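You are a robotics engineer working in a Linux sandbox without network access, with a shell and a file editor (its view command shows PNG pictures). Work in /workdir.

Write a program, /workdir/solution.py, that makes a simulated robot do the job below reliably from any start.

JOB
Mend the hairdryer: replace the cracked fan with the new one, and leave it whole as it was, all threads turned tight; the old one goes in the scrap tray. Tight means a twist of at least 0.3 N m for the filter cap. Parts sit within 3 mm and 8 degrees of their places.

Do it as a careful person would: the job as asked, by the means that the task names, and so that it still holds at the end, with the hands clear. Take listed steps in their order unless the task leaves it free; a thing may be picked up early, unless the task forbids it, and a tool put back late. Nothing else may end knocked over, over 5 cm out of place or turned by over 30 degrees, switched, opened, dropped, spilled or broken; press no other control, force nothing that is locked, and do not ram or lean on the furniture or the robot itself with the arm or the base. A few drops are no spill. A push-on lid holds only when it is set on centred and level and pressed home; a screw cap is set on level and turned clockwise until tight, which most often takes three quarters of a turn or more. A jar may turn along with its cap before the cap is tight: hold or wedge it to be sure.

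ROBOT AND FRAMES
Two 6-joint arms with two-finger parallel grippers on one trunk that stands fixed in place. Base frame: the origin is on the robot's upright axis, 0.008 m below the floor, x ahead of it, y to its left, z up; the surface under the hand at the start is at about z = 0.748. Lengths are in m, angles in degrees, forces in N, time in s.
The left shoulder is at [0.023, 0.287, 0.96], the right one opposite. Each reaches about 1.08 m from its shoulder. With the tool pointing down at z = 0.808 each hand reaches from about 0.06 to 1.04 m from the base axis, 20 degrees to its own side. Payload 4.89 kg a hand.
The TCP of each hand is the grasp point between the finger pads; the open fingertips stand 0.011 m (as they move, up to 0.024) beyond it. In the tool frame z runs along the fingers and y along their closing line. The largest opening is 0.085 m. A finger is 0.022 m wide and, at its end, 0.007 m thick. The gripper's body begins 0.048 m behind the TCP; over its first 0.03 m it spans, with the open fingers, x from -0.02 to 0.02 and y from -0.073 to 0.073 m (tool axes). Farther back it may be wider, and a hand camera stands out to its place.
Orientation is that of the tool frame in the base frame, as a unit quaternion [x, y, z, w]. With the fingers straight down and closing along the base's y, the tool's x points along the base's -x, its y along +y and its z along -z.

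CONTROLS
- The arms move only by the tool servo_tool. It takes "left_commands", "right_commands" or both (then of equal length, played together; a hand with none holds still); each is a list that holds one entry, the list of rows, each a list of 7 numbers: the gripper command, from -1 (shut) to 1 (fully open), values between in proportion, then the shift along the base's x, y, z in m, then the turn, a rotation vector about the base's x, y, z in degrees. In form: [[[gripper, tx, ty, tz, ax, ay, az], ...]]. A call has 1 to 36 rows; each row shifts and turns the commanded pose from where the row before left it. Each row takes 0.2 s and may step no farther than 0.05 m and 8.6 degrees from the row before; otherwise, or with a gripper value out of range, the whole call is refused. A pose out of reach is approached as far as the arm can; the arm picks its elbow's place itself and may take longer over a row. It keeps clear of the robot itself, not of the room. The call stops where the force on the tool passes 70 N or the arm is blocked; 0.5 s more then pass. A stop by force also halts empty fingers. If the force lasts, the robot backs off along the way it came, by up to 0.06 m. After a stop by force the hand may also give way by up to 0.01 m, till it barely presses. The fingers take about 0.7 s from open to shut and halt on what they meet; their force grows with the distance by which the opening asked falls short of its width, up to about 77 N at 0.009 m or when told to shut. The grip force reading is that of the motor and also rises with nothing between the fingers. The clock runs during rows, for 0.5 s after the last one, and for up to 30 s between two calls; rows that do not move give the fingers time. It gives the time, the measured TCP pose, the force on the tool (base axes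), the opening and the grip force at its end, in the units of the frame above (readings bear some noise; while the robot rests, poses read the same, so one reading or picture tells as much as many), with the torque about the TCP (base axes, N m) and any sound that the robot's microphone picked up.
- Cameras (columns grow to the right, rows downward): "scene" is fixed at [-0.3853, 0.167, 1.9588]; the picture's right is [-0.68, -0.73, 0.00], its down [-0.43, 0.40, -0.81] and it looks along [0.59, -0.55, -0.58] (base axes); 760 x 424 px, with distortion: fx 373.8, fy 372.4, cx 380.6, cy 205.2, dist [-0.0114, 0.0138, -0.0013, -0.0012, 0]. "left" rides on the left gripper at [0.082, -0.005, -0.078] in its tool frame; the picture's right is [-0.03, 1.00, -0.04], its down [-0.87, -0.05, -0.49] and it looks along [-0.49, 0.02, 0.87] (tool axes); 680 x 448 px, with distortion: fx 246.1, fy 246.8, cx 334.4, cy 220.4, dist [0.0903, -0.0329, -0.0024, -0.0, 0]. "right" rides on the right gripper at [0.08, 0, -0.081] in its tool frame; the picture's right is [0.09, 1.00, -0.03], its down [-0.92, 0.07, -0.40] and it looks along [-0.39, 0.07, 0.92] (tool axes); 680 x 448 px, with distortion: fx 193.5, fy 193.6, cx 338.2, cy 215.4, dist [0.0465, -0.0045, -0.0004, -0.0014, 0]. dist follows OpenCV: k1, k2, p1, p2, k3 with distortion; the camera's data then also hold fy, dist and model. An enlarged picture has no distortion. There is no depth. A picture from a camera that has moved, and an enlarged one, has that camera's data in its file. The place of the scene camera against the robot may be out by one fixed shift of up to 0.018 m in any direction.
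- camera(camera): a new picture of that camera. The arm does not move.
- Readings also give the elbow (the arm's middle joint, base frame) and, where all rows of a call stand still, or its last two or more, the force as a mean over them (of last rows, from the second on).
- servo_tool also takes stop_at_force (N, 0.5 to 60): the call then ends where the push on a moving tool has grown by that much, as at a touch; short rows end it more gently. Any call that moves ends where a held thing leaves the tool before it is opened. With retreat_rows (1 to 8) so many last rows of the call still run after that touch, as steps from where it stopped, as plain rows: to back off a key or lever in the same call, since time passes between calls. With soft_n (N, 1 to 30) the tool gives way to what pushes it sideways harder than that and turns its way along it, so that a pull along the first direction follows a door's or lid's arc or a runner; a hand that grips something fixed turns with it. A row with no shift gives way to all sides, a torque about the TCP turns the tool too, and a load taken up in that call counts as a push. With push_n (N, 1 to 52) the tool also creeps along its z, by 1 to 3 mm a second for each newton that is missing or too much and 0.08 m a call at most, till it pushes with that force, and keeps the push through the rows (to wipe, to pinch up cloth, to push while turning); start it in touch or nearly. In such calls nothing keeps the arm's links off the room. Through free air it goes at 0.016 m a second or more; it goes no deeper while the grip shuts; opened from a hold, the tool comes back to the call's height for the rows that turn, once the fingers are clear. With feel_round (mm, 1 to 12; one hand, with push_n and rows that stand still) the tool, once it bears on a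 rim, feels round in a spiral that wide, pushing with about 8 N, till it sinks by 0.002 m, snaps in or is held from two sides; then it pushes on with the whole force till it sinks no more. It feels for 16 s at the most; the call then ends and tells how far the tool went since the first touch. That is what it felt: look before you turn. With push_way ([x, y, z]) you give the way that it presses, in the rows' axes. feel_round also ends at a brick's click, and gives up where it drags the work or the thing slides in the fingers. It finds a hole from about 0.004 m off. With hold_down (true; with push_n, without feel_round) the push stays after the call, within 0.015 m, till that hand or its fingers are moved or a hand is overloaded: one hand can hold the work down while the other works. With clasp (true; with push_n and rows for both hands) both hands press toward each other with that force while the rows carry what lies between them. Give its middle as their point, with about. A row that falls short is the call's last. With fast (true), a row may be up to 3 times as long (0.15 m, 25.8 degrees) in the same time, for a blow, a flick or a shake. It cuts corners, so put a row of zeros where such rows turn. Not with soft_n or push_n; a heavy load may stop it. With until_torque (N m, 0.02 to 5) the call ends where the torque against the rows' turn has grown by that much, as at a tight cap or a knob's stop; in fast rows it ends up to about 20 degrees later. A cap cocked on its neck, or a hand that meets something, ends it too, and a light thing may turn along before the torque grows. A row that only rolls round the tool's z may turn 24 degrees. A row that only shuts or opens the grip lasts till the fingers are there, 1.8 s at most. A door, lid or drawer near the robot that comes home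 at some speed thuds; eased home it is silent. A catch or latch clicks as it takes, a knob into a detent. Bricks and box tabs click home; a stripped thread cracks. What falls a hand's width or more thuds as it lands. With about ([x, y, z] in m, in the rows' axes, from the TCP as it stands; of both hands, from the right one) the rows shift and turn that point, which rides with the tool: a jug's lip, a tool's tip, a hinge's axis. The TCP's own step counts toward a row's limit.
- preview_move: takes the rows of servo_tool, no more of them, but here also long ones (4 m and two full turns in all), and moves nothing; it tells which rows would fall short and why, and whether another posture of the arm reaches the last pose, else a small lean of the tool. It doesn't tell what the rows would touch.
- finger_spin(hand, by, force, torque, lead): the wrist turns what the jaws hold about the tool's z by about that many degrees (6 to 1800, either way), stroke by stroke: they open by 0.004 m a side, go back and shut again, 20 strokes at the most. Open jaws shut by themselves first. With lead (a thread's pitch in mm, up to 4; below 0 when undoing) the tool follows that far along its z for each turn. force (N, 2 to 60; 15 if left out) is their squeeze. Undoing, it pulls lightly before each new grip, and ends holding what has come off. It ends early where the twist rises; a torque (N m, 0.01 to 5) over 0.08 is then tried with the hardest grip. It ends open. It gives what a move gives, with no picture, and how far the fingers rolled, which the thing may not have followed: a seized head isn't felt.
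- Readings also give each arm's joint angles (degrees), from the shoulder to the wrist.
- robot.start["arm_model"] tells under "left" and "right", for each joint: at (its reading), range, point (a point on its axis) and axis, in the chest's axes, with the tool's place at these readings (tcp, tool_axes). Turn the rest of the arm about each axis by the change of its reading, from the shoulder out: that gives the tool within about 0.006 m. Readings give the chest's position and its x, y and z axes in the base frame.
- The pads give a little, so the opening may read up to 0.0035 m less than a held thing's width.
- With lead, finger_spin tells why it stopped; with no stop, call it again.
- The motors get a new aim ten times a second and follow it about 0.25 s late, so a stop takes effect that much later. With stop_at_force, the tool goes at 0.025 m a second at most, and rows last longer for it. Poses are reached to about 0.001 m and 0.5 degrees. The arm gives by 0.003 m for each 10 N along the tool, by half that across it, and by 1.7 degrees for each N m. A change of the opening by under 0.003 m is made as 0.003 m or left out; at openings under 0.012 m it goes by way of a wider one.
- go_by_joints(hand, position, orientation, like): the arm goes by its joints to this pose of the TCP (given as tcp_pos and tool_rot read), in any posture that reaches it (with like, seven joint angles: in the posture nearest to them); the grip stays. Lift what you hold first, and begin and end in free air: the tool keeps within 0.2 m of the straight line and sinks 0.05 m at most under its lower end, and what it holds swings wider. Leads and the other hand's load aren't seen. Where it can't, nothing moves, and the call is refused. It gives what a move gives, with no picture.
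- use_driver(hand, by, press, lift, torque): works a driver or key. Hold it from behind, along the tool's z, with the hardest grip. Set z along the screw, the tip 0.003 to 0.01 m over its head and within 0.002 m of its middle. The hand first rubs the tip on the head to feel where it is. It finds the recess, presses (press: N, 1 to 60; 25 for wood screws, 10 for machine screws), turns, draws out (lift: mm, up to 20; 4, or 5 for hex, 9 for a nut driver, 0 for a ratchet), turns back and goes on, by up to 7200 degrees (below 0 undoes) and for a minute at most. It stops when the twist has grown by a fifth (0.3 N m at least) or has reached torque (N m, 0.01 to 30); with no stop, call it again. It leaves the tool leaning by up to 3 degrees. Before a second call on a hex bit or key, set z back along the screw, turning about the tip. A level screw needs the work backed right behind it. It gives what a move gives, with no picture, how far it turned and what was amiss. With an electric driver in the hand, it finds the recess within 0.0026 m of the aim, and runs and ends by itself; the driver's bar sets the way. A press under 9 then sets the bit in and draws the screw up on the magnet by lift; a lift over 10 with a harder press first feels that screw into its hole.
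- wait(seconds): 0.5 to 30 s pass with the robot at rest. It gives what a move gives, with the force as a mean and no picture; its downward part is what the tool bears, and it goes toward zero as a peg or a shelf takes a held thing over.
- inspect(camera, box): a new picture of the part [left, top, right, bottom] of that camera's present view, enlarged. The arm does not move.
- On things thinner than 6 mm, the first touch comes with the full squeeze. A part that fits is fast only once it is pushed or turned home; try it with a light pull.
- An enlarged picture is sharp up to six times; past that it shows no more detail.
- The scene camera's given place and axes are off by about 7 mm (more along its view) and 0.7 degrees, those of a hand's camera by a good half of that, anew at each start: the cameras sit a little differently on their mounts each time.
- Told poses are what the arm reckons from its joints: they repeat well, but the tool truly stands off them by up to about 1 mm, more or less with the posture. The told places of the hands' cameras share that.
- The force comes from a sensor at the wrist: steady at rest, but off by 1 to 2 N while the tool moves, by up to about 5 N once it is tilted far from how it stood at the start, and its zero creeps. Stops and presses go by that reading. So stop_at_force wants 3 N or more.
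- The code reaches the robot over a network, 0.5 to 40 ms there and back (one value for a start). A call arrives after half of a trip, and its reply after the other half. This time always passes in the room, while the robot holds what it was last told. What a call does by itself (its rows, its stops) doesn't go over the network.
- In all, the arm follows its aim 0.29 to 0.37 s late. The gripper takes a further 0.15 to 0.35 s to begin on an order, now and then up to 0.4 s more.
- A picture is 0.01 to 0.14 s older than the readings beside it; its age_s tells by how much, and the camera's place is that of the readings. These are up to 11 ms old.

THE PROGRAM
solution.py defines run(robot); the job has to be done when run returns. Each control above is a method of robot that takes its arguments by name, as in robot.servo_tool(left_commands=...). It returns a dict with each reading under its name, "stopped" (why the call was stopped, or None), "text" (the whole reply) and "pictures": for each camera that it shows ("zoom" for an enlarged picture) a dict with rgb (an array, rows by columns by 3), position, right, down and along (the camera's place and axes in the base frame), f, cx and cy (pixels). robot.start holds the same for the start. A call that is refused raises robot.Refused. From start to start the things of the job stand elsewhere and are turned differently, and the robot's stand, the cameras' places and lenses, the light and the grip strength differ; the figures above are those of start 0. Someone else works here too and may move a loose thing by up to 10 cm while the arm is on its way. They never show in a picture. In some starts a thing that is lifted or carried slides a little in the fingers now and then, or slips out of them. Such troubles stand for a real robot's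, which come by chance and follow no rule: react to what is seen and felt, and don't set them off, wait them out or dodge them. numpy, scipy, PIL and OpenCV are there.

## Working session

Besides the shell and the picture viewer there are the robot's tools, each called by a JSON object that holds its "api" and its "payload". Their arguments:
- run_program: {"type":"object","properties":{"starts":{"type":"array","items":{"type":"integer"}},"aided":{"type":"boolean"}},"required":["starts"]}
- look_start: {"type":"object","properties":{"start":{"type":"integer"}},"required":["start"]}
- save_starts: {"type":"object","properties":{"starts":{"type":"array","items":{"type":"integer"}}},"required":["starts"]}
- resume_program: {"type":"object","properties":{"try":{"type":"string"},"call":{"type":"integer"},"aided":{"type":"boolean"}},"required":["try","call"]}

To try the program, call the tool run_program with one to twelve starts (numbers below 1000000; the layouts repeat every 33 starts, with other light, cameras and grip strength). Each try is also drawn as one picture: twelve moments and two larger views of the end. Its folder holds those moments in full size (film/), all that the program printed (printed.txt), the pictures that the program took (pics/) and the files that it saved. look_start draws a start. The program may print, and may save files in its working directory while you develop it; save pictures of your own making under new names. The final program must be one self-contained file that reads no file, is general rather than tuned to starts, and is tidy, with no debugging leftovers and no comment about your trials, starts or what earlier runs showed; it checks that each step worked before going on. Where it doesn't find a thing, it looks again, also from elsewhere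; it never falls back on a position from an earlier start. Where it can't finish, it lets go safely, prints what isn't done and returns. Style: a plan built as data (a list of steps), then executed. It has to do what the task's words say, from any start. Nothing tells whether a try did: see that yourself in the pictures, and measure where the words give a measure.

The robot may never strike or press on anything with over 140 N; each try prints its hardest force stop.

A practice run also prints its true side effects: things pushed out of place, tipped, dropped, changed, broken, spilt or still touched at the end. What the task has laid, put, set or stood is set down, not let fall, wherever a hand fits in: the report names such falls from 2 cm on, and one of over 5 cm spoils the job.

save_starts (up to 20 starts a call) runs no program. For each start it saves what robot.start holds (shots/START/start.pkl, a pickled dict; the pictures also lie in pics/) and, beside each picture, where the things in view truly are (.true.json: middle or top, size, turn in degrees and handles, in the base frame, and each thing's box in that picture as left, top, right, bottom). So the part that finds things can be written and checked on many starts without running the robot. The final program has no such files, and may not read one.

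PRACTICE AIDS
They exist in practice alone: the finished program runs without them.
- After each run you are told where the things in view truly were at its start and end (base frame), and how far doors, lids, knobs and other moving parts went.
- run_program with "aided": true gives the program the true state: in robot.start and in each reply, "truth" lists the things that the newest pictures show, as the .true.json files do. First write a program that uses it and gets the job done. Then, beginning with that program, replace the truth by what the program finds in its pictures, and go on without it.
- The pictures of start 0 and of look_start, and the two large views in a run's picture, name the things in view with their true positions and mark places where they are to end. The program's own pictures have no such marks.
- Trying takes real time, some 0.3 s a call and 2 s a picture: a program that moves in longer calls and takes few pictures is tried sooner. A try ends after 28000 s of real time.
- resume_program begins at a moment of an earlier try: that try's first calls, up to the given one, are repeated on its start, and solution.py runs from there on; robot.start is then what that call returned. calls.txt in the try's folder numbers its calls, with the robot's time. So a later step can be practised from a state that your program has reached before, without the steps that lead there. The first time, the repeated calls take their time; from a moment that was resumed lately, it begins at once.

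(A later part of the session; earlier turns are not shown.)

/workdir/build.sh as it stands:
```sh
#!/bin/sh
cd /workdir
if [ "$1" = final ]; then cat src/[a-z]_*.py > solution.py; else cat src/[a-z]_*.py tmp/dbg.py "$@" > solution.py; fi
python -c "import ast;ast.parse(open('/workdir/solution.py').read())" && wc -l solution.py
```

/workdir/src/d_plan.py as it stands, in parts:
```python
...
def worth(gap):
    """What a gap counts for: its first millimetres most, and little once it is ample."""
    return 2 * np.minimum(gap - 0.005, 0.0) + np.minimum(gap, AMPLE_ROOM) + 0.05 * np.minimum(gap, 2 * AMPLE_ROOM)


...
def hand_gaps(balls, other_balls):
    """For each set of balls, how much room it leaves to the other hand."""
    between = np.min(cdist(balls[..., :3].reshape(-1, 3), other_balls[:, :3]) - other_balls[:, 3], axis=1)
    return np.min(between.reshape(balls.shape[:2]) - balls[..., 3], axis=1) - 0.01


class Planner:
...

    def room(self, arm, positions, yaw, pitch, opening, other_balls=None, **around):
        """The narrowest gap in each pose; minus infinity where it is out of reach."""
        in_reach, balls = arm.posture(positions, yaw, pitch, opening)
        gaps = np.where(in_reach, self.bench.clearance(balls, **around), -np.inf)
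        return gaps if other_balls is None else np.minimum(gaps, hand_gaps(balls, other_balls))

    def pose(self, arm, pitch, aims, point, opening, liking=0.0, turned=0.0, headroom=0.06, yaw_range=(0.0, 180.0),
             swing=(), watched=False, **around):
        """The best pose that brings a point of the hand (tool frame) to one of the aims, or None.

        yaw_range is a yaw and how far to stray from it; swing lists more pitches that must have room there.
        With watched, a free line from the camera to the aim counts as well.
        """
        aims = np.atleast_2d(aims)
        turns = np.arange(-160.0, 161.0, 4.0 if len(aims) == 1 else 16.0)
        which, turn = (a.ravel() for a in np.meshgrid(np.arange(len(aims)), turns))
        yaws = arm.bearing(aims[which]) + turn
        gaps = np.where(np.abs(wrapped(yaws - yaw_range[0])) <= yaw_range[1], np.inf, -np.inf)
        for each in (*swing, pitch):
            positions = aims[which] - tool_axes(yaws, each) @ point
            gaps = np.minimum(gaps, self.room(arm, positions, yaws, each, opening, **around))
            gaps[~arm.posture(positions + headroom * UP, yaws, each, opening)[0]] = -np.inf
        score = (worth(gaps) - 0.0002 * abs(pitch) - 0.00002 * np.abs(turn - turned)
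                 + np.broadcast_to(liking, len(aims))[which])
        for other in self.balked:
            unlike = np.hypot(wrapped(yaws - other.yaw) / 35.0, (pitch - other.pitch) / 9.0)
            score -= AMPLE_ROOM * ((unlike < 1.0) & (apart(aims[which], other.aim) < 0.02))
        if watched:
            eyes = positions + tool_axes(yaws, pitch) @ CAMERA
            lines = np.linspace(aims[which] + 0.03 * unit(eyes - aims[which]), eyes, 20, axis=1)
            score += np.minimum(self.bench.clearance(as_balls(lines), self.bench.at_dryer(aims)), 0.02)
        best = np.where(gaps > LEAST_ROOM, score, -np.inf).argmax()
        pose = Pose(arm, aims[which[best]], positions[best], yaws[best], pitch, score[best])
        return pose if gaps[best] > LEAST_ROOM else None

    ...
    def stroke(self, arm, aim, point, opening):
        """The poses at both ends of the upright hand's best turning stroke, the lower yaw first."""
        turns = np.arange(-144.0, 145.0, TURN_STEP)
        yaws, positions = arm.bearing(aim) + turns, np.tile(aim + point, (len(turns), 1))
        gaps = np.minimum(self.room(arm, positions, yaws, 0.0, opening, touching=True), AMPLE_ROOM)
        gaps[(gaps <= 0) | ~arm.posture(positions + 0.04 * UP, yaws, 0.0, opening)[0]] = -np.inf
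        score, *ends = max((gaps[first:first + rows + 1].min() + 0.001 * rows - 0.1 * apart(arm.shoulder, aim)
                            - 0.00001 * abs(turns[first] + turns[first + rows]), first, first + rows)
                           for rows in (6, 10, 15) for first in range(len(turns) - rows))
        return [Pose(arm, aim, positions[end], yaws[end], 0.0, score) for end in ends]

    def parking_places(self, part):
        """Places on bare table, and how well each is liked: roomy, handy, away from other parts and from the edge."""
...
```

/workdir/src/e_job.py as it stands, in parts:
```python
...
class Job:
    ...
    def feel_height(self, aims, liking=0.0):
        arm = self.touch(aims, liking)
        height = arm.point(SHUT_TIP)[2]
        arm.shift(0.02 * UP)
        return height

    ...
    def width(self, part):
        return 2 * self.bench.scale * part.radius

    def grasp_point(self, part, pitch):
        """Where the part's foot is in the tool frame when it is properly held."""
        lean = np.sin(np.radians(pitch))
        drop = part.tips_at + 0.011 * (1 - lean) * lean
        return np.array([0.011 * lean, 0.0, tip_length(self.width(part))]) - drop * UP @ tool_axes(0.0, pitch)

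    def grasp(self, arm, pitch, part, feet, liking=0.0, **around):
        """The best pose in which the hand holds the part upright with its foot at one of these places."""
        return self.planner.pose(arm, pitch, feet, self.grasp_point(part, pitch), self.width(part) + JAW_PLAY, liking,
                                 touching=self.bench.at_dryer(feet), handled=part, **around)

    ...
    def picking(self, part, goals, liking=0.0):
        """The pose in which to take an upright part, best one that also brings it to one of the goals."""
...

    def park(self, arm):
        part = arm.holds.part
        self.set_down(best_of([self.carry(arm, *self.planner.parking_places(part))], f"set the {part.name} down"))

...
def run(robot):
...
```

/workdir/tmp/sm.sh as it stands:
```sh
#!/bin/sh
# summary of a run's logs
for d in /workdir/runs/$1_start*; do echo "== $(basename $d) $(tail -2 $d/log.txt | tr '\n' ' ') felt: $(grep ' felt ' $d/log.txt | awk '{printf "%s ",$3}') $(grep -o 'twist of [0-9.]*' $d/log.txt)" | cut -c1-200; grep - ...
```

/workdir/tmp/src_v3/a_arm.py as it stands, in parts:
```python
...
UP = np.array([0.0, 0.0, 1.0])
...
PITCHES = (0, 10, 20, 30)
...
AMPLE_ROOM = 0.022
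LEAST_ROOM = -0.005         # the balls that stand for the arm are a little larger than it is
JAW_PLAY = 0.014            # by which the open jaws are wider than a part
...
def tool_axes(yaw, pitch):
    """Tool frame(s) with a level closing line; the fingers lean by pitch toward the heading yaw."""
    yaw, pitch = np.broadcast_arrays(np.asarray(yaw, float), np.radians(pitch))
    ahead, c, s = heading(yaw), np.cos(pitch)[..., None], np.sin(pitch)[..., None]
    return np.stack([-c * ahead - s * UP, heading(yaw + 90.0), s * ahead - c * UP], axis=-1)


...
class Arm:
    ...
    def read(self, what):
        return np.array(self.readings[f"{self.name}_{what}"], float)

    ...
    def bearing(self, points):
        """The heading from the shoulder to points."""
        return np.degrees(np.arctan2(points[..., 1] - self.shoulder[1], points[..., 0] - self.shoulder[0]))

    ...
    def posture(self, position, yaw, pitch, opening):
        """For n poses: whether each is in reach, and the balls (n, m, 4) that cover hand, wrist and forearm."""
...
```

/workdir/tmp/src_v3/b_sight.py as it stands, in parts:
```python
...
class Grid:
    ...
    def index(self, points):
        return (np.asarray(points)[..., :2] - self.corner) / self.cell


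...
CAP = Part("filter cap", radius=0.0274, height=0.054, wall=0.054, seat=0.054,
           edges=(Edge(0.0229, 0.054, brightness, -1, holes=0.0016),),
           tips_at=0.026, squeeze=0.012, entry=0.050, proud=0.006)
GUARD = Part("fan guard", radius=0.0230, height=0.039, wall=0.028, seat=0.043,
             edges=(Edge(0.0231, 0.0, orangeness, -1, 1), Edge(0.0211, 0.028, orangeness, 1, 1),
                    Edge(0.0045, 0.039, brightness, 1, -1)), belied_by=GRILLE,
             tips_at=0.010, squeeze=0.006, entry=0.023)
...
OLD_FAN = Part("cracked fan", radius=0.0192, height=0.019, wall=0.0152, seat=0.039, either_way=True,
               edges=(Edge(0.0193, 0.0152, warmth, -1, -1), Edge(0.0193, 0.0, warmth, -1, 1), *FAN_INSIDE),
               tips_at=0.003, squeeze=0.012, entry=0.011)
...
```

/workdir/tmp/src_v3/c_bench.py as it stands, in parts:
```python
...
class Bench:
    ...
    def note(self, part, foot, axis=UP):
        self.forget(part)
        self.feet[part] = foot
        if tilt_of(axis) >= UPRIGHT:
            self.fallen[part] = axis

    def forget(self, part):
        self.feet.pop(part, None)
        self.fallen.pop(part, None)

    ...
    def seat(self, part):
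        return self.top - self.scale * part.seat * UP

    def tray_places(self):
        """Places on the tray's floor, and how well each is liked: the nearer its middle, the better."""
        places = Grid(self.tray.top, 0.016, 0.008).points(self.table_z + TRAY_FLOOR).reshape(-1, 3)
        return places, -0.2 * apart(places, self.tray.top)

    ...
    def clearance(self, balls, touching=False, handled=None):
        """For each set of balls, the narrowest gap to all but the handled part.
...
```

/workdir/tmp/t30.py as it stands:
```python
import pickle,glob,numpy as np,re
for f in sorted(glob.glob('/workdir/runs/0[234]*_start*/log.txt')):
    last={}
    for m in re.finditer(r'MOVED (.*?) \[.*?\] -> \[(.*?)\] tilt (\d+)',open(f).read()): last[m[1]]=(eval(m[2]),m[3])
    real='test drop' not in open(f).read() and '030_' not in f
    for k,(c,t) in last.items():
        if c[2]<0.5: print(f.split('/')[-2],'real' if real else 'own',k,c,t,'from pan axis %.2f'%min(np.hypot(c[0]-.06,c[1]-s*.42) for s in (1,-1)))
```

```bash
cd /workdir && cat tmp/t29.py && grep -n "parking_places" src/*.py && grep -n "^[A-Z_]* = Part\|^class Part" -A0 src/b_sight.py && sed -n '/^class Part/,/^MOTOR/p' src/b_sight.py | head -70
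```

```text
from off import *
from multiprocessing import Pool
def one(run):
    try: job,V,th=getjob(run)
    except Exception as e: return None
    b=job.bench
    x=[v.th['new fan'] for v in V if 'new fan' in v.th][0]
    foot=at_height(x['centre'],b.table_z); b.note(NEW_FAN,foot); b.account_for(b.cells_of(b.part_block(NEW_FAN),0.02))
    with suppress(Failed): job.planner.reserved=job.picking(NEW_FAN,b.seat(NEW_FAN)).balls(0.053)
    arm=job.cap_stroke()[0].arm; out=run[4:]+' '+arm.name[0]
    fs=lambda: max([p.score for p in (job.grasp(a,pi,NEW_FAN,foot) for a in job.arms for pi in (0,10,20,25,30)) if p],default=-1)*1e3
    keep=dict(b.feet); [b.forget(p) for p in (CAP,GUARD,OLD_FAN)]; f0=fs(); b.feet=keep
    edge=ndimage.distance_transform_edt(and_behind(b.extent))*b.grid.cell
    for part in (CAP,GUARD):
        b.forget(part); p=job.grasp(arm,0,part,*job.planner.parking_places(part)); b.note(part,p.aim)
        g=job.planner.room(arm,p.position,p.yaw,0,job.width(part)+JAW_PLAY,handled=part)[0]
        out+=' | %4.0f %4.0f gap %3.0f edge %3.0f'%(*((p.aim-b.top)[:2]*1e3),g*1e3,1e3*edge[tuple(b.grid.index(p.aim).round().astype(int))])
    b.forget(OLD_FAN); out+=' | fan %.0f -> %.0f'%(f0,fs())
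    im=cv2.applyColorMap((b.heights/0.26*255).astype(np.uint8),cv2.COLORMAP_JET); im[b.bare]=160; im[b.cells_of(b.tray)]=(80,80,255); im[b.cells_of(b.plate)]=40
    for p,c in ((CAP,(0,0,0)),(GUARD,(0,140,255)),(NEW_FAN,(255,255,255))): im[b.cells_of(b.part_block(p))]=c
    return out,cv2.resize(im[::-1,::-1][25:-25,30:-50],None,fx=.8,fy=.8,interpolation=cv2.INTER_AREA)
runs={}
for d in sorted(glob.glob('/workdir/runs/0[234]*_start*/log.txt')):
    r=d.split('/')[-2]
    if '043' not in d and 'look the bench' in open(d).read(): runs[int(r.split('start')[1])%33]=r
with Pool(2) as P: R=[r for r in P.map(one,[runs[k] for k in sorted(runs)]) if r]
for r in R: print(r[0])
sheet([r[1] for r in R],7)
src/d_plan.py:107:    def parking_places(self, part):
src/e_job.py:75:        table_z = self.feel_height(*self.planner.parking_places(CAP))
src/e_job.py:399:        self.set_down(best_of([self.carry(arm, *self.planner.parking_places(part))], f"set the {part.name} down"))
src/e_job.py:483:            self.park(self.take(part, *self.planner.parking_places(part)))
127:class Part:
--
149:CAP = Part("filter cap", radius=0.0274, height=0.054, wall=0.054, seat=0.054,
--
152:GUARD = Part("fan guard", radius=0.0230, height=0.039, wall=0.028, seat=0.043,
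--
158:FILTER = Part("lint filter", radius=0.0211, height=0.0105, wall=0.0105, seat=0.015, either_way=True,
--
161:OLD_FAN = Part("cracked fan", radius=0.0192, height=0.019, wall=0.0152, seat=0.039, either_way=True,
--
164:NEW_FAN = Part("new fan", radius=0.0192, height=0.019, wall=0.0152, seat=0.039,
--
168:MOTOR = Part("motor", radius=0.0210, height=0.010, wall=0.0, seat=0.0385, edges=(Edge(0.0084, 0.0, brightness, -1),))
class Part:
    """A round part at nominal size."""
    name: str
    radius: float
    height: float
    wall: float             # height of its outer wall
    seat: float             # depth of its foot under the closed cap's top
    edges: tuple            # by which it is found when it stands upright
    belied_by: tuple = ()   # edges that show only when it is upside down or incomplete
    either_way: bool = False
    tips_at: float = 0.0    # height of the fingertips over its foot when it is held
    squeeze: float = 0.0    # by which the opening asked is less than its width
    entry: float = 0.0      # height over its seat of what it goes over
    proud: float = 0.0      # by which it stands over its seat till it is pressed or screwed home

    def rest_height(self, tilt):
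        """How high its middle is over what it rests on."""
        return self.height / 2 * np.abs(np.cos(np.radians(tilt))) + self.radius * np.abs(np.sin(np.radians(tilt)))


GRILLE = (Edge(0.0167, 0.0275, brightness, -1), Edge(0.0116, 0.0275, brightness, -1))
FAN_INSIDE = (Edge(0.0172, 0.0152, brightness, 1, 1), Edge(0.0070, 0.0152, brightness, -1, 1))
CAP = Part("filter cap", radius=0.0274, height=0.054, wall=0.054, seat=0.054,
           edges=(Edge(0.0229, 0.054, brightness, -1, holes=0.0016),),
           tips_at=0.026, squeeze=0.012, entry=0.050, proud=0.006)
GUARD = Part("fan guard", radius=0.0230, height=0.039, wall=0.028, seat=0.043,
             edges=(Edge(0.0231, 0.0, orangeness, -1, 1), Edge(0.0211, 0.028, orangeness, 1, 1),
                    Edge(0.0045, 0.039, brightness, 1, -1)), belied_by=GRILLE,
             tips_at=0.010, squeeze=0.006, entry=0.023)
BARE_GUARD = replace(GUARD, name="bare fan guard", height=0.035,
                     edges=(Edge(0.0229, 0.028, orangeness, -1, -1), *GRILLE), belied_by=())
FILTER = Part("lint filter", radius=0.0211, height=0.0105, wall=0.0105, seat=0.015, either_way=True,
              edges=(Edge(0.0044, 0.0102, brightness, 1), Edge(0.0211, 0.0105, brightness, -1, 1)),
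              tips_at=0.002, squeeze=0.002)
OLD_FAN = Part("cracked fan", radius=0.0192, height=0.019, wall=0.0152, seat=0.039, either_way=True,
               edges=(Edge(0.0193, 0.0152, warmth, -1, -1), Edge(0.0193, 0.0, warmth, -1, 1), *FAN_INSIDE),
               tips_at=0.003, squeeze=0.012, entry=0.011)
NEW_FAN = Part("new fan", radius=0.0192, height=0.019, wall=0.0152, seat=0.039,
               edges=(Edge(0.0193, 0.0152, brightness, -1, -1), *FAN_INSIDE),
               belied_by=(Edge(0.0020, 0.0155, brightness, 1),),
               tips_at=0.003, squeeze=0.006, entry=0.011, proud=0.001)
MOTOR = Part("motor", radius=0.0210, height=0.010, wall=0.0, seat=0.0385, edges=(Edge(0.0084, 0.0, brightness, -1),))
```

```bash
cd /workdir && cp -r src tmp/src_v4 && python - <<'E'
import re
p='src/d_plan.py'; s=open(p).read()
s=s.replace('''    def room(self, arm, positions, yaw, pitch, opening, other_balls=None, **around):
        """The narrowest gap in each pose; minus infinity where it is out of reach."""
        in_reach, balls = arm.posture(positions, yaw, pitch, opening)
        gaps = np.where(in_reach, self.bench.clearance(balls, **around), -np.inf)
        return gaps if other_balls is None else np.minimum(gaps, hand_gaps(balls, other_balls))

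    def pose(self, arm, pitch, aims, point, opening, liking=0.0, turned=0.0, headroom=0.06, yaw_range=(0.0, 180.0),
             swing=(), watched=False, **around):
''','''    def room(self, arm, positions, yaw, pitch, opening, headroom=0.06, other_balls=None, **around):
        """The narrowest gap in each pose; minus infinity where it, or the headroom over it, is out of reach."""
        in_reach, balls = arm.posture(positions, yaw, pitch, opening)
        in_reach &= arm.posture(positions + headroom * UP, yaw, pitch, opening)[0]
        gaps = np.where(in_reach, self.bench.clearance(balls, **around), -np.inf)
        return gaps if other_balls is None else np.minimum(gaps, hand_gaps(balls, other_balls))

    def most_room(self, arm, pitch, aims, point, opening, **around):
        """For each aim, the most room that the hand can have with one of its points (tool frame) there."""
        return np.max([self.room(arm, aims - tool_axes(yaws, pitch) @ point, yaws, pitch, opening, **around)
                       for yaws in arm.bearing(aims) + np.arange(-160.0, 161.0, 16.0)[:, None]], axis=0)

    def pose(self, arm, pitch, aims, point, opening, liking=0.0, turned=0.0, yaw_range=(0.0, 180.0), swing=(),
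             watched=False, **around):
''')
s=s.replace('''            gaps[~arm.posture(positions + headroom * UP, yaws, each, opening)[0]] = -np.inf
''','')
s=s.replace('''        gaps = np.minimum(self.room(arm, positions, yaws, 0.0, opening, touching=True), AMPLE_ROOM)
        gaps[(gaps <= 0) | ~arm.posture(positions + 0.04 * UP, yaws, 0.0, opening)[0]] = -np.inf
''','''        gaps = np.minimum(self.room(arm, positions, yaws, 0.0, opening, headroom=0.04, touching=True), AMPLE_ROOM)
        gaps[gaps <= 0] = -np.inf
''')
s=s.replace("    def parking_places(self, part):","    def free_places(self, part):")
open(p,'w').write(s)
p='src/e_job.py'; s=open(p).read()
s=s.replace("self.feel_height(*self.planner.parking_places(CAP))","self.feel_height(*self.planner.free_places(CAP))")
s=s.replace("self.planner.parking_places(part)","self.parking_places(part)")
s=s.replace('''    def park(self, arm):
''','''    def parking_places(self, part):
        """Free places, liked the more the better an upright hand can take the part on to where it belongs."""
        places, liking = self.planner.free_places(part)
        goals = self.bench.tray_places()[0] if part is OLD_FAN else self.bench.seat(part)
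        room = np.full(len(places), 2 * LEAST_ROOM)
        for arm, pitch in itertools.product(self.arms, PITCHES[:2]):
            if self.grasp(arm, pitch, part, goals):
                room = np.maximum(room, self.planner.most_room(arm, pitch, places, self.grasp_point(part, pitch),
                                                               self.width(part) + JAW_PLAY, handled=part))
        liking = liking + worth(np.minimum(room, AMPLE_ROOM))
        return places, liking - liking.max()

    def park(self, arm):
''')
open(p,'w').write(s)
E
./build.sh && cd tmp && python - <<'E'
s=open('t29.py').read()
s=s.replace("job.planner.parking_places(part)","job.parking_places(part)")
s=s.replace("""        b.forget(part); p=job.grasp(arm,0,part,*job.parking_places(part)); b.note(part,p.aim)
        g=job.planner.room(arm,p.position,p.yaw,0,job.width(part)+JAW_PLAY,handled=part)[0]
        out+=' | %4.0f %4.0f gap %3.0f edge %3.0f'%(*((p.aim-b.top)[:2]*1e3),g*1e3,1e3*edge[tuple(b.grid.index(p.aim).round().astype(int))])
""","""        pl=job.parking_places(part)
        if part is GUARD: t=job.picking(part,*pl); arm,pi=t.arm,t.pitch
        else: pi=0
        b.forget(part); p=job.grasp(arm,pi,part,*pl); b.note(part,p.aim)
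        g=job.planner.room(arm,p.position,p.yaw,pi,job.width(part)+JAW_PLAY,handled=part)[0]
        t=job.picking(part,b.seat(part)); g2=job.planner.room(t.arm,t.position,t.yaw,t.pitch,job.width(part)+JAW_PLAY,handled=part)[0]
        out+=' | %4.0f %4.0f %s%2d:%3.0f back %s%2d:%3.0f edge %3.0f'%(*((p.aim-b.top)[:2]*1e3),arm.name[0],pi,g*1e3,t.arm.name[0],t.pitch,g2*1e3,1e3*edge[tuple(b.grid.index(p.aim).round().astype(int))])
""").replace("out=run[4:]+' '+arm.name[0]","out='%2d '%(int(run[9:])%33)+run[9:]")
open('t30.py','w').write(s)
E
time python t30.py
```

```text
1850 solution.py
 0 99 | -110  -65 r 0: 42 back l 0: 43 edge  75 |  -20 -125 r20: 23 back l10: 20 edge 165 | fan 24 -> 24
 1 67 |  -65 -185 r 0: 30 back r 0: 30 edge 129 |   25 -110 r10: 19 back r10: 19 edge 214 | fan 24 -> 24
 2 134 |  100  -95 l 0: 17 back r 0: 17 edge 275 |  100  115 l 0: 31 back l 0: 30 edge 165 | fan 22 -> 22
 3 69 |  -95   85 r 0: 23 back r 0: 26 edge  80 |  130  115 l20: 31 back l10: 18 edge 178 | fan 23 -> 23
 4 70 |  -95   85 r 0: 46 back r 0: 44 edge  78 |   70 -125 r10: 25 back r10: 27 edge 252 | fan 23 -> 23
 5 71 |  -95   85 r 0: 41 back l 0: 44 edge  82 |  -65 -200 r 0: 23 back r 0: 23 edge 110 | fan 21 -> 21
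 6 72 |  -95   85 l 0: 41 back l 0: 41 edge  90 | -110  -50 l 0: 35 back l 0: 38 edge  63 | fan 23 -> 23
 7 106 |  -95   85 r 0: 46 back r 0: 43 edge  80 |  -80  205 r 0: 34 back r 0: 36 edge  82 | fan 7 -> 7
 8 74 |   25 -125 r 0: 44 back r 0: 44 edge 222 |  -80  -95 r 0: 33 back r 0: 33 edge 116 | fan 24 -> 24
 9 75 | -110   -5 l 0: 34 back l 0: 34 edge  68 | -110  205 l 0: 59 back l 0: 59 edge  70 | fan 24 -> 24
10 142 |   25 -110 l 0: 22 back l 0: 26 edge 197 | -110   40 l 0: 28 back l 0: 28 edge  72 | fan 14 -> -1
11 77 |  -65  100 l 0: 23 back l 0: 23 edge 106 | -110  -20 l 0: 33 back l 0: 33 edge  73 | fan 24 -> 24
12 144 |  -35 -125 r 0: 32 back r 0: 30 edge 131 |  -80  100 r 0: 25 back r 0: 25 edge 106 | fan 24 -> 24
13 79 |  -95  -95 r 0: 45 back r 0: 45 edge  75 |  100  115 l 0: 22 back l 0: 22 edge 164 | fan 21 -> 21
14 146 |  -95   85 l 0: 41 back l 0: 42 edge  90 | -110  -35 l 0: 33 back l 0: 36 edge  64 | fan 23 -> 23
15 147 |   55   85 r 0: 22 back r 0: 23 edge 208 |  -50 -110 r 0: 23 back r 0: 23 edge 146 | fan 18 -> 18
16 115 |  -80  145 r 0: 22 back l 0: 44 edge  91 |  145  100 l10: 21 back l10: 21 edge 182 | fan 24 -> 24
17 149 |  -95   85 r 0: 39 back r 0: 43 edge  88 |  100 -140 r 0: 30 back r 0: 32 edge 300 | fan 5 -> 5
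18 150 |   55 -125 l 0: 32 back l 0: 33 edge 230 |   85  100 l 0: 23 back l 0: 23 edge 175 | fan 21 -> 21
19 85 |  -80  100 r 0: 26 back r 0: 26 edge  92 | -110   -5 r 0: 24 back r 0: 29 edge  70 | fan 24 -> 24
20 152 |  -80  100 r 0: 28 back r 0: 28 edge  89 | -110  -20 l10: 33 back l10: 33 edge  68 | fan -5 -> -5
21 87 |  -65 -110 r 0: 32 back r 0: 32 edge 100 | -110   10 r 0: 29 back r 0: 31 edge  68 | fan 11 -> 11
22 154 |   70 -125 l 0: 26 back r 0: 40 edge 218 |  130 -215 r 0: 22 back r 0: 22 edge 203 | fan 24 -> 24
23 89 |   40 -110 l 0: 25 back l 0: 25 edge 209 |  -35 -200 l 0: 26 back l 0: 26 edge 124 | fan 23 -> 23
24 90 |  -80  100 r 0: 27 back r 0: 25 edge  90 |  -95  -80 r 0: 35 back r 0: 35 edge  88 | fan 9 -> 9
25 157 | -110   70 l 0: 44 back l 0: 42 edge  78 |   40  -95 l 0: 16 back l 0: 16 edge 213 | fan -12 -> -12
26 92 |  -95  -80 l 0: 23 back l 0: 23 edge  82 |   70 -155 r 0: 20 back r 0: 20 edge 250 | fan 4 -> 4
27 159 |  -80  100 r 0: 26 back r 0: 26 edge  91 |   85   85 r20: 21 back r10: 20 edge 205 | fan 23 -> 23
28 160 |  -50 -110 r 0: 31 back l 0: 32 edge 120 |  -95   85 l 0: 26 back l 0: 32 edge  84 | fan 6 -> 6
29 95 |  -80  205 r 0: 43 back r 0: 43 edge  82 | -110   10 l10: 33 back l10: 33 edge  70 | fan 17 -> 17
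30 96 |   25 -110 l 0: 23 back l 0: 25 edge 196 |  -80 -140 l 0: 43 back l 0: 43 edge  90 | fan 5 -> 5
31 97 | -110   70 l 0: 45 back l 0: 44 edge  70 | -110  -50 l 0: 31 back l 0: 36 edge  62 | fan 22 -> 22
32 98 |  -95  100 l 0: 45 back l 0: 45 edge  85 |  -35 -230 l10: 33 back l10: 33 edge 125 | fan 23 -> 23
real	1m53.401s
user	3m18.135s
sys	0m4.960s
```

```bash
cd /workdir && awk 'length>120' src/*.py | head; python -m pyflakes --version 2>/dev/null; ./build.sh
```

```text
1850 solution.py
```

{"api": "run_program", "payload": {"starts": [193,175,132,148,135,145,155,158,162,164,136,133], "aided": true}}

```text
start 193: the program ran to its end; ended at 1493 s after 1014 calls; force stops 0; side effects: dryer cap on the floor; picture: runs/045_start193/film.png
truly, at the start (base frame, m): new fan middle [0.946, -0.127, 0.759], turned 96.0 degrees; filter cap middle [0.809, -0.002, 0.91], turned -88.0 degrees; scrap tray inside top [0.818, 0.178, 0.753], turned -94.0 degrees
truly, at the end (base frame, m): fan guard middle [0.809, -0.002, 0.911], turned -88.0 degrees; lint filter middle [0.809, -0.002, 0.929], turned -88.0 degrees; new fan middle [0.946, -0.127, 0.759], turned 96.0 degrees; filter cap middle [0.221, 0.208, 0.038], turned -3.0 degrees; scrap tray inside top [0.818, 0.178, 0.753], turned -94.0 degrees

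start 175: the program ran to its end; ended at 1053 s after 712 calls; force stops 0; side effects: none; picture: runs/045_start175/film.png
truly, at the start (base frame, m): filter cap middle [0.792, 0.046, 0.899], turned -87.0 degrees; scrap tray inside top [0.788, 0.203, 0.753], turned -98.0 degrees; disinfectant jar middle [0.705, -0.155, 0.876], turned 163.0 degrees; cordless hairdryer middle [0.849, 0.049, 0.829], turned -87.0 degrees; scrap tray middle [0.788, 0.203, 0.763], turned -98.0 degrees
truly, at the end (base frame, m): filter cap middle [0.792, 0.046, 0.899], turned -107.0 degrees; cracked fan middle [0.789, 0.202, 0.763], turned -124.0 degrees; scrap tray inside top [0.788, 0.203, 0.753], turned -98.0 degrees

start 132: the program ran to its end; ended at 1200 s after 789 calls; force stops 0; side effects: none; picture: runs/045_start132/film.png
truly, at the start (base frame, m): new fan middle [0.651, -0.27, 0.757], turned 85.0 degrees; filter cap middle [0.777, -0.088, 0.899], turned -89.0 degrees; scrap tray inside top [0.789, 0.074, 0.752], turned -81.0 degrees; pen pot middle [0.707, -0.447, 0.797], turned -142.0 degrees; green hair spike middle [0.783, -0.325, 0.788], turned -146.0 degrees; blue hair spike middle [0.786, -0.404, 0.793], turned -98.0 degrees; hair color box middle [0.845, -0.203, 0.825], turned -139.0 degrees; cordless hairdryer middle [0.834, -0.087, 0.828], turned -89.0 degrees; scrap tray middle [0.789, 0.074, 0.762], turned -81.0 degrees
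truly, at the end (base frame, m): filter cap middle [0.777, -0.088, 0.899], turned -5.0 degrees; cracked fan middle [0.791, 0.073, 0.761], turned 17.0 degrees; scrap tray inside top [0.789, 0.074, 0.752], turned -81.0 degrees; pen pot middle [0.707, -0.447, 0.797], turned -142.0 degrees

start 148: the program ran to its end; ended at 1243 s after 779 calls; force stops 0; side effects: none; picture: runs/045_start148/film.png
truly, at the start (base frame, m): new fan middle [0.626, -0.05, 0.74], turned -34.0 degrees; filter cap middle [0.759, -0.034, 0.882], turned -93.0 degrees; scrap tray inside top [0.808, 0.126, 0.735], turned -74.0 degrees; silver shampoo bottle middle [0.675, -0.2, 0.826], turned 17.0 degrees; scrap tray middle [0.808, 0.126, 0.745], turned -74.0 degrees; cordless hairdryer middle [0.816, -0.037, 0.811], turned -93.0 degrees; blue hair spike middle [0.646, -0.312, 0.78], turned -49.0 degrees; green hair spike middle [0.736, -0.328, 0.775], turned -130.0 degrees
truly, at the end (base frame, m): filter cap middle [0.76, -0.034, 0.882], turned -45.0 degrees; cracked fan middle [0.81, 0.126, 0.744], turned -172.0 degrees; scrap tray inside top [0.808, 0.126, 0.735], turned -74.0 degrees; blue hair spike middle [0.646, -0.312, 0.78], turned -49.0 degrees; display head middle [0.765, -0.512, 0.848], turned -135.0 degrees; silver shampoo bottle middle [0.675, -0.2, 0.826], turned 17.0 degrees

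start 135: the program ran to its end; ended at 1121 s after 742 calls; force stops 0; side effects: none; picture: runs/045_start135/film.png
truly, at the start (base frame, m): new fan middle [0.706, -0.16, 0.742], turned -152.0 degrees; filter cap middle [0.792, -0.026, 0.888], turned -93.0 degrees; scrap tray inside top [0.807, 0.133, 0.737], turned -86.0 degrees; dry shampoo can middle [0.734, -0.334, 0.828], turned -13.0 degrees; hair color box middle [0.661, -0.045, 0.81], turned 21.0 degrees; blue hair spike middle [0.663, -0.331, 0.779], turned -145.0 degrees; green hair spike middle [0.737, -0.265, 0.774], turned -124.0 degrees; orange hair spike middle [0.805, -0.247, 0.768], turned -48.0 degrees
truly, at the end (base frame, m): filter cap middle [0.793, -0.025, 0.888], turned -171.0 degrees; cracked fan middle [0.808, 0.133, 0.746], turned -114.0 degrees; scrap tray inside top [0.807, 0.133, 0.737], turned -86.0 degrees; dry shampoo can middle [0.734, -0.334, 0.828], turned -13.0 degrees; blue hair spike middle [0.663, -0.331, 0.779], turned -145.0 degrees

start 145: the program ran to its end; ended at 1131 s after 728 calls; force stops 0; side effects: none; picture: runs/045_start145/film.png
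truly, at the start (base frame, m): new fan middle [0.845, -0.148, 0.757], turned -11.0 degrees; filter cap middle [0.773, -0.014, 0.907], turned -88.0 degrees; scrap tray inside top [0.772, 0.18, 0.751], turned -87.0 degrees; blue hair spike middle [0.686, -0.313, 0.797], turned -45.0 degrees; green hair spike middle [0.746, -0.218, 0.792], turned -120.0 degrees; scrap tray middle [0.772, 0.18, 0.761], turned -87.0 degrees; cordless hairdryer middle [0.834, -0.012, 0.832], turned -88.0 degrees
truly, at the end (base frame, m): filter cap middle [0.773, -0.013, 0.907], turned 1.0 degrees; cracked fan middle [0.772, 0.18, 0.761], turned -53.0 degrees; scrap tray inside top [0.772, 0.18, 0.751], turned -87.0 degrees; blue hair spike middle [0.686, -0.313, 0.797], turned -45.0 degrees

start 155: the program ran to its end; ended at 1463 s after 998 calls; force stops 0; side effects: none; picture: runs/045_start155/film.png
truly, at the start (base frame, m): new fan middle [0.739, 0.171, 0.758], turned 164.0 degrees; filter cap middle [0.837, 0.172, 0.898], turned -83.0 degrees; scrap tray inside top [0.833, 0.323, 0.752], turned -79.0 degrees; blue hair spike middle [0.805, -0.213, 0.793], turned -32.0 degrees
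truly, at the end (base frame, m): filter cap middle [0.837, 0.172, 0.898], turned 0.0 degrees; cracked fan middle [0.833, 0.32, 0.761], turned -121.0 degrees; scrap tray inside top [0.834, 0.323, 0.752], turned -79.0 degrees

start 158: the program ran to its end; ended at 1005 s after 679 calls; force stops 0; side effects: none; picture: runs/045_start158/film.png
truly, at the start (base frame, m): new fan middle [0.873, -0.074, 0.748], turned -143.0 degrees; filter cap middle [0.78, 0.007, 0.895], turned -91.0 degrees; scrap tray inside top [0.795, 0.189, 0.743], turned -102.0 degrees; scrap tray middle [0.795, 0.189, 0.752], turned -102.0 degrees; cordless hairdryer middle [0.84, 0.006, 0.821], turned -91.0 degrees; brush cup middle [0.724, -0.178, 0.789], turned -28.0 degrees
truly, at the end (base frame, m): filter cap middle [0.781, 0.008, 0.895], turned -117.0 degrees; cracked fan middle [0.794, 0.188, 0.752], turned -50.0 degrees; scrap tray inside top [0.795, 0.189, 0.743], turned -102.0 degrees

start 162: the program ran to its end; ended at 1035 s after 665 calls; force stops 0; side effects: none; picture: runs/045_start162/film.png
truly, at the start (base frame, m): new fan middle [0.854, 0.177, 0.743], turned 30.0 degrees; filter cap middle [0.805, 0.105, 0.888], turned -87.0 degrees; scrap tray inside top [0.801, 0.298, 0.737], turned -89.0 degrees
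truly, at the end (base frame, m): filter cap middle [0.805, 0.106, 0.888], turned -70.0 degrees; cracked fan middle [0.8, 0.29, 0.747], turned -106.0 degrees; scrap tray inside top [0.801, 0.298, 0.737], turned -89.0 degrees; display head middle [0.774, -0.375, 0.842], turned -75.0 degrees

start 164: the program ran to its end; ended at 1075 s after 777 calls; force stops 0; side effects: none; picture: runs/045_start164/film.png
truly, at the start (base frame, m): new fan middle [0.815, -0.078, 0.755], turned 1.0 degrees; filter cap middle [0.814, 0.037, 0.906], turned -87.0 degrees; scrap tray inside top [0.847, 0.197, 0.749], turned -71.0 degrees
truly, at the end (base frame, m): filter cap middle [0.815, 0.038, 0.906], turned -111.0 degrees; cracked fan middle [0.839, 0.195, 0.759], turned -62.0 degrees; scrap tray inside top [0.847, 0.197, 0.749], turned -71.0 degrees

start 136: the program ran to its end; ended at 1003 s after 680 calls; force stops 0; side effects: none; picture: runs/045_start136/film.png
truly, at the start (base frame, m): new fan middle [0.754, -0.247, 0.756], turned -53.0 degrees; filter cap middle [0.781, -0.133, 0.898], turned -93.0 degrees; scrap tray inside top [0.817, 0.017, 0.751], turned -86.0 degrees
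truly, at the end (base frame, m): filter cap middle [0.782, -0.132, 0.898], turned -84.0 degrees; cracked fan middle [0.817, 0.016, 0.76], turned -67.0 degrees; scrap tray inside top [0.817, 0.017, 0.751], turned -86.0 degrees; blue hair spike middle [0.674, -0.489, 0.791], turned -69.0 degrees; green hair spike middle [0.7, -0.383, 0.786], turned -130.0 degrees

start 133: the program ran to its end; ended at 1259 s after 849 calls; force stops 0; side effects: none; picture: runs/045_start133/film.png
truly, at the start (base frame, m): new fan middle [0.719, -0.124, 0.758], turned -26.0 degrees; filter cap middle [0.819, -0.051, 0.902], turned -94.0 degrees; scrap tray inside top [0.83, 0.111, 0.753], turned -77.0 degrees; blue hair spike middle [0.717, -0.388, 0.793], turned -40.0 degrees
truly, at the end (base frame, m): filter cap middle [0.819, -0.051, 0.902], turned -22.0 degrees; cracked fan middle [0.829, 0.11, 0.762], turned -110.0 degrees; scrap tray inside top [0.83, 0.111, 0.753], turned -77.0 degrees
```

```bash
cd /workdir; tmp/sm.sh 045 6 "MOVED|examine|trouble|Error|leant|thud"; grep -B6 -m1 "trouble" runs/045_start193/log.txt | cut -c1-220
```

```text
== 045_start132 the hairdryer is mended calls 789 cpu 38  felt: -1.0 2.5 0.2 -0.1  twist of 0.81
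== 045_start133 the hairdryer is mended calls 849 cpu 47  felt: 7.8 9.4 0.0 -0.0  twist of 0.76
trouble: the filter cap slipped out of the fingers #564
 #636 examine filter cap [ -80. -186.4 -180. ] ('filter cap', 'tilt 0', 'vs truth', array([ 0.6, -0. , 0.1])) 0
== 045_start135 the hairdryer is mended calls 742 cpu 40  felt: 7.4 5.5 0.1 -0.2  twist of 0.83
== 045_start136 the hairdryer is mended calls 680 cpu 38  felt: -8.0 -4.5 0.0 0.2  twist of 0.76
== 045_start145 the hairdryer is mended calls 728 cpu 37  felt: 3.8 -3.0 0.2 0.1  twist of 0.84
== 045_start148 the hairdryer is mended calls 779 cpu 39  felt: 0.1 3.5 -0.1 -0.4  twist of 0.77
 #561 MOVED filter cap [0.695, 0.066, 0.758] -> [0.684, 0.137, 0.758] tilt 0
== 045_start155 the hairdryer is mended calls 998 cpu 55  felt: 4.3 10.0 0.2 0.1  twist of 0.80
 #579 {} stopped in row 6 (left hand): the held thing left the tool; the comman {'heard': 'thud'} [0.3, -0.1, -0.3] [0.03, 0.03, 0.01]
trouble: the filter cap slipped out of the fingers #579
 #659 examine filter cap [ 51.2 -68. -175.9] ('filter cap', 'tilt 179', 'vs truth', array([1.2, 0. , 1. ])) 180
 #724 examine filter cap [ -34.7 -170.7 -175.9] ('filter cap', 'tilt 89', 'vs truth', array([ 0.3, -0.3, 0.6])) 90
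== 045_start158 the hairdryer is mended calls 679 cpu 39  felt: 1.8 -0.5 0.1 0.1  twist of 0.84
== 045_start162 the hairdryer is mended calls 665 cpu 37  felt: 0.3 -0.9 0.4 0.2  twist of 0.75
== 045_start164 the hairdryer is mended calls 777 cpu 40  felt: -4.3 -12.4 0.2 -0.2  twist of 0.76
== 045_start175 the hairdryer is mended calls 712 cpu 44  felt: 9.7 15.1 0.1 -0.1  twist of 0.80
== 045_start193 not done: take the hands clear calls 1014 cpu 136  felt: -7.2 -7.3 -7.3 -15.4  
trouble: the fingertips met nothing #50
trouble: the fingertips met nothing #69
 #267 {} stopped in row 7 (right hand): the held thing left the tool; the comma {'heard': 'thud'} [-0.4, -0.6, 0.7] [0.1, -0.05, 0.01]
trouble: the filter cap slipped out of the fingers #267
 #268 MOVED filter cap [0.652, -0.082, 0.778] -> [0.196, 0.211, 0.04] tilt 88
 #268 {} None {'heard': 'thud, thud'} [-0.2, -0.5, -0.4] [0.08, -0.02, -0.01]
look the bench over
    bench [806.   -6.3 945. ] table 763.4 scale 1.020 heading 3.5 ([0.809, -0.002, 0.91], [0.881, 0.939]) [0.749, 0.769]
measure the hairdryer
    #36 travel right [0. 0. 0.] yaw 29 pitch 0 score 24.2
    #40 felt -7.2
    #49 travel right [  40.  -125.  -181.6] yaw 4 pitch 0 score 23.4
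trouble: the fingertips met nothing #50
```

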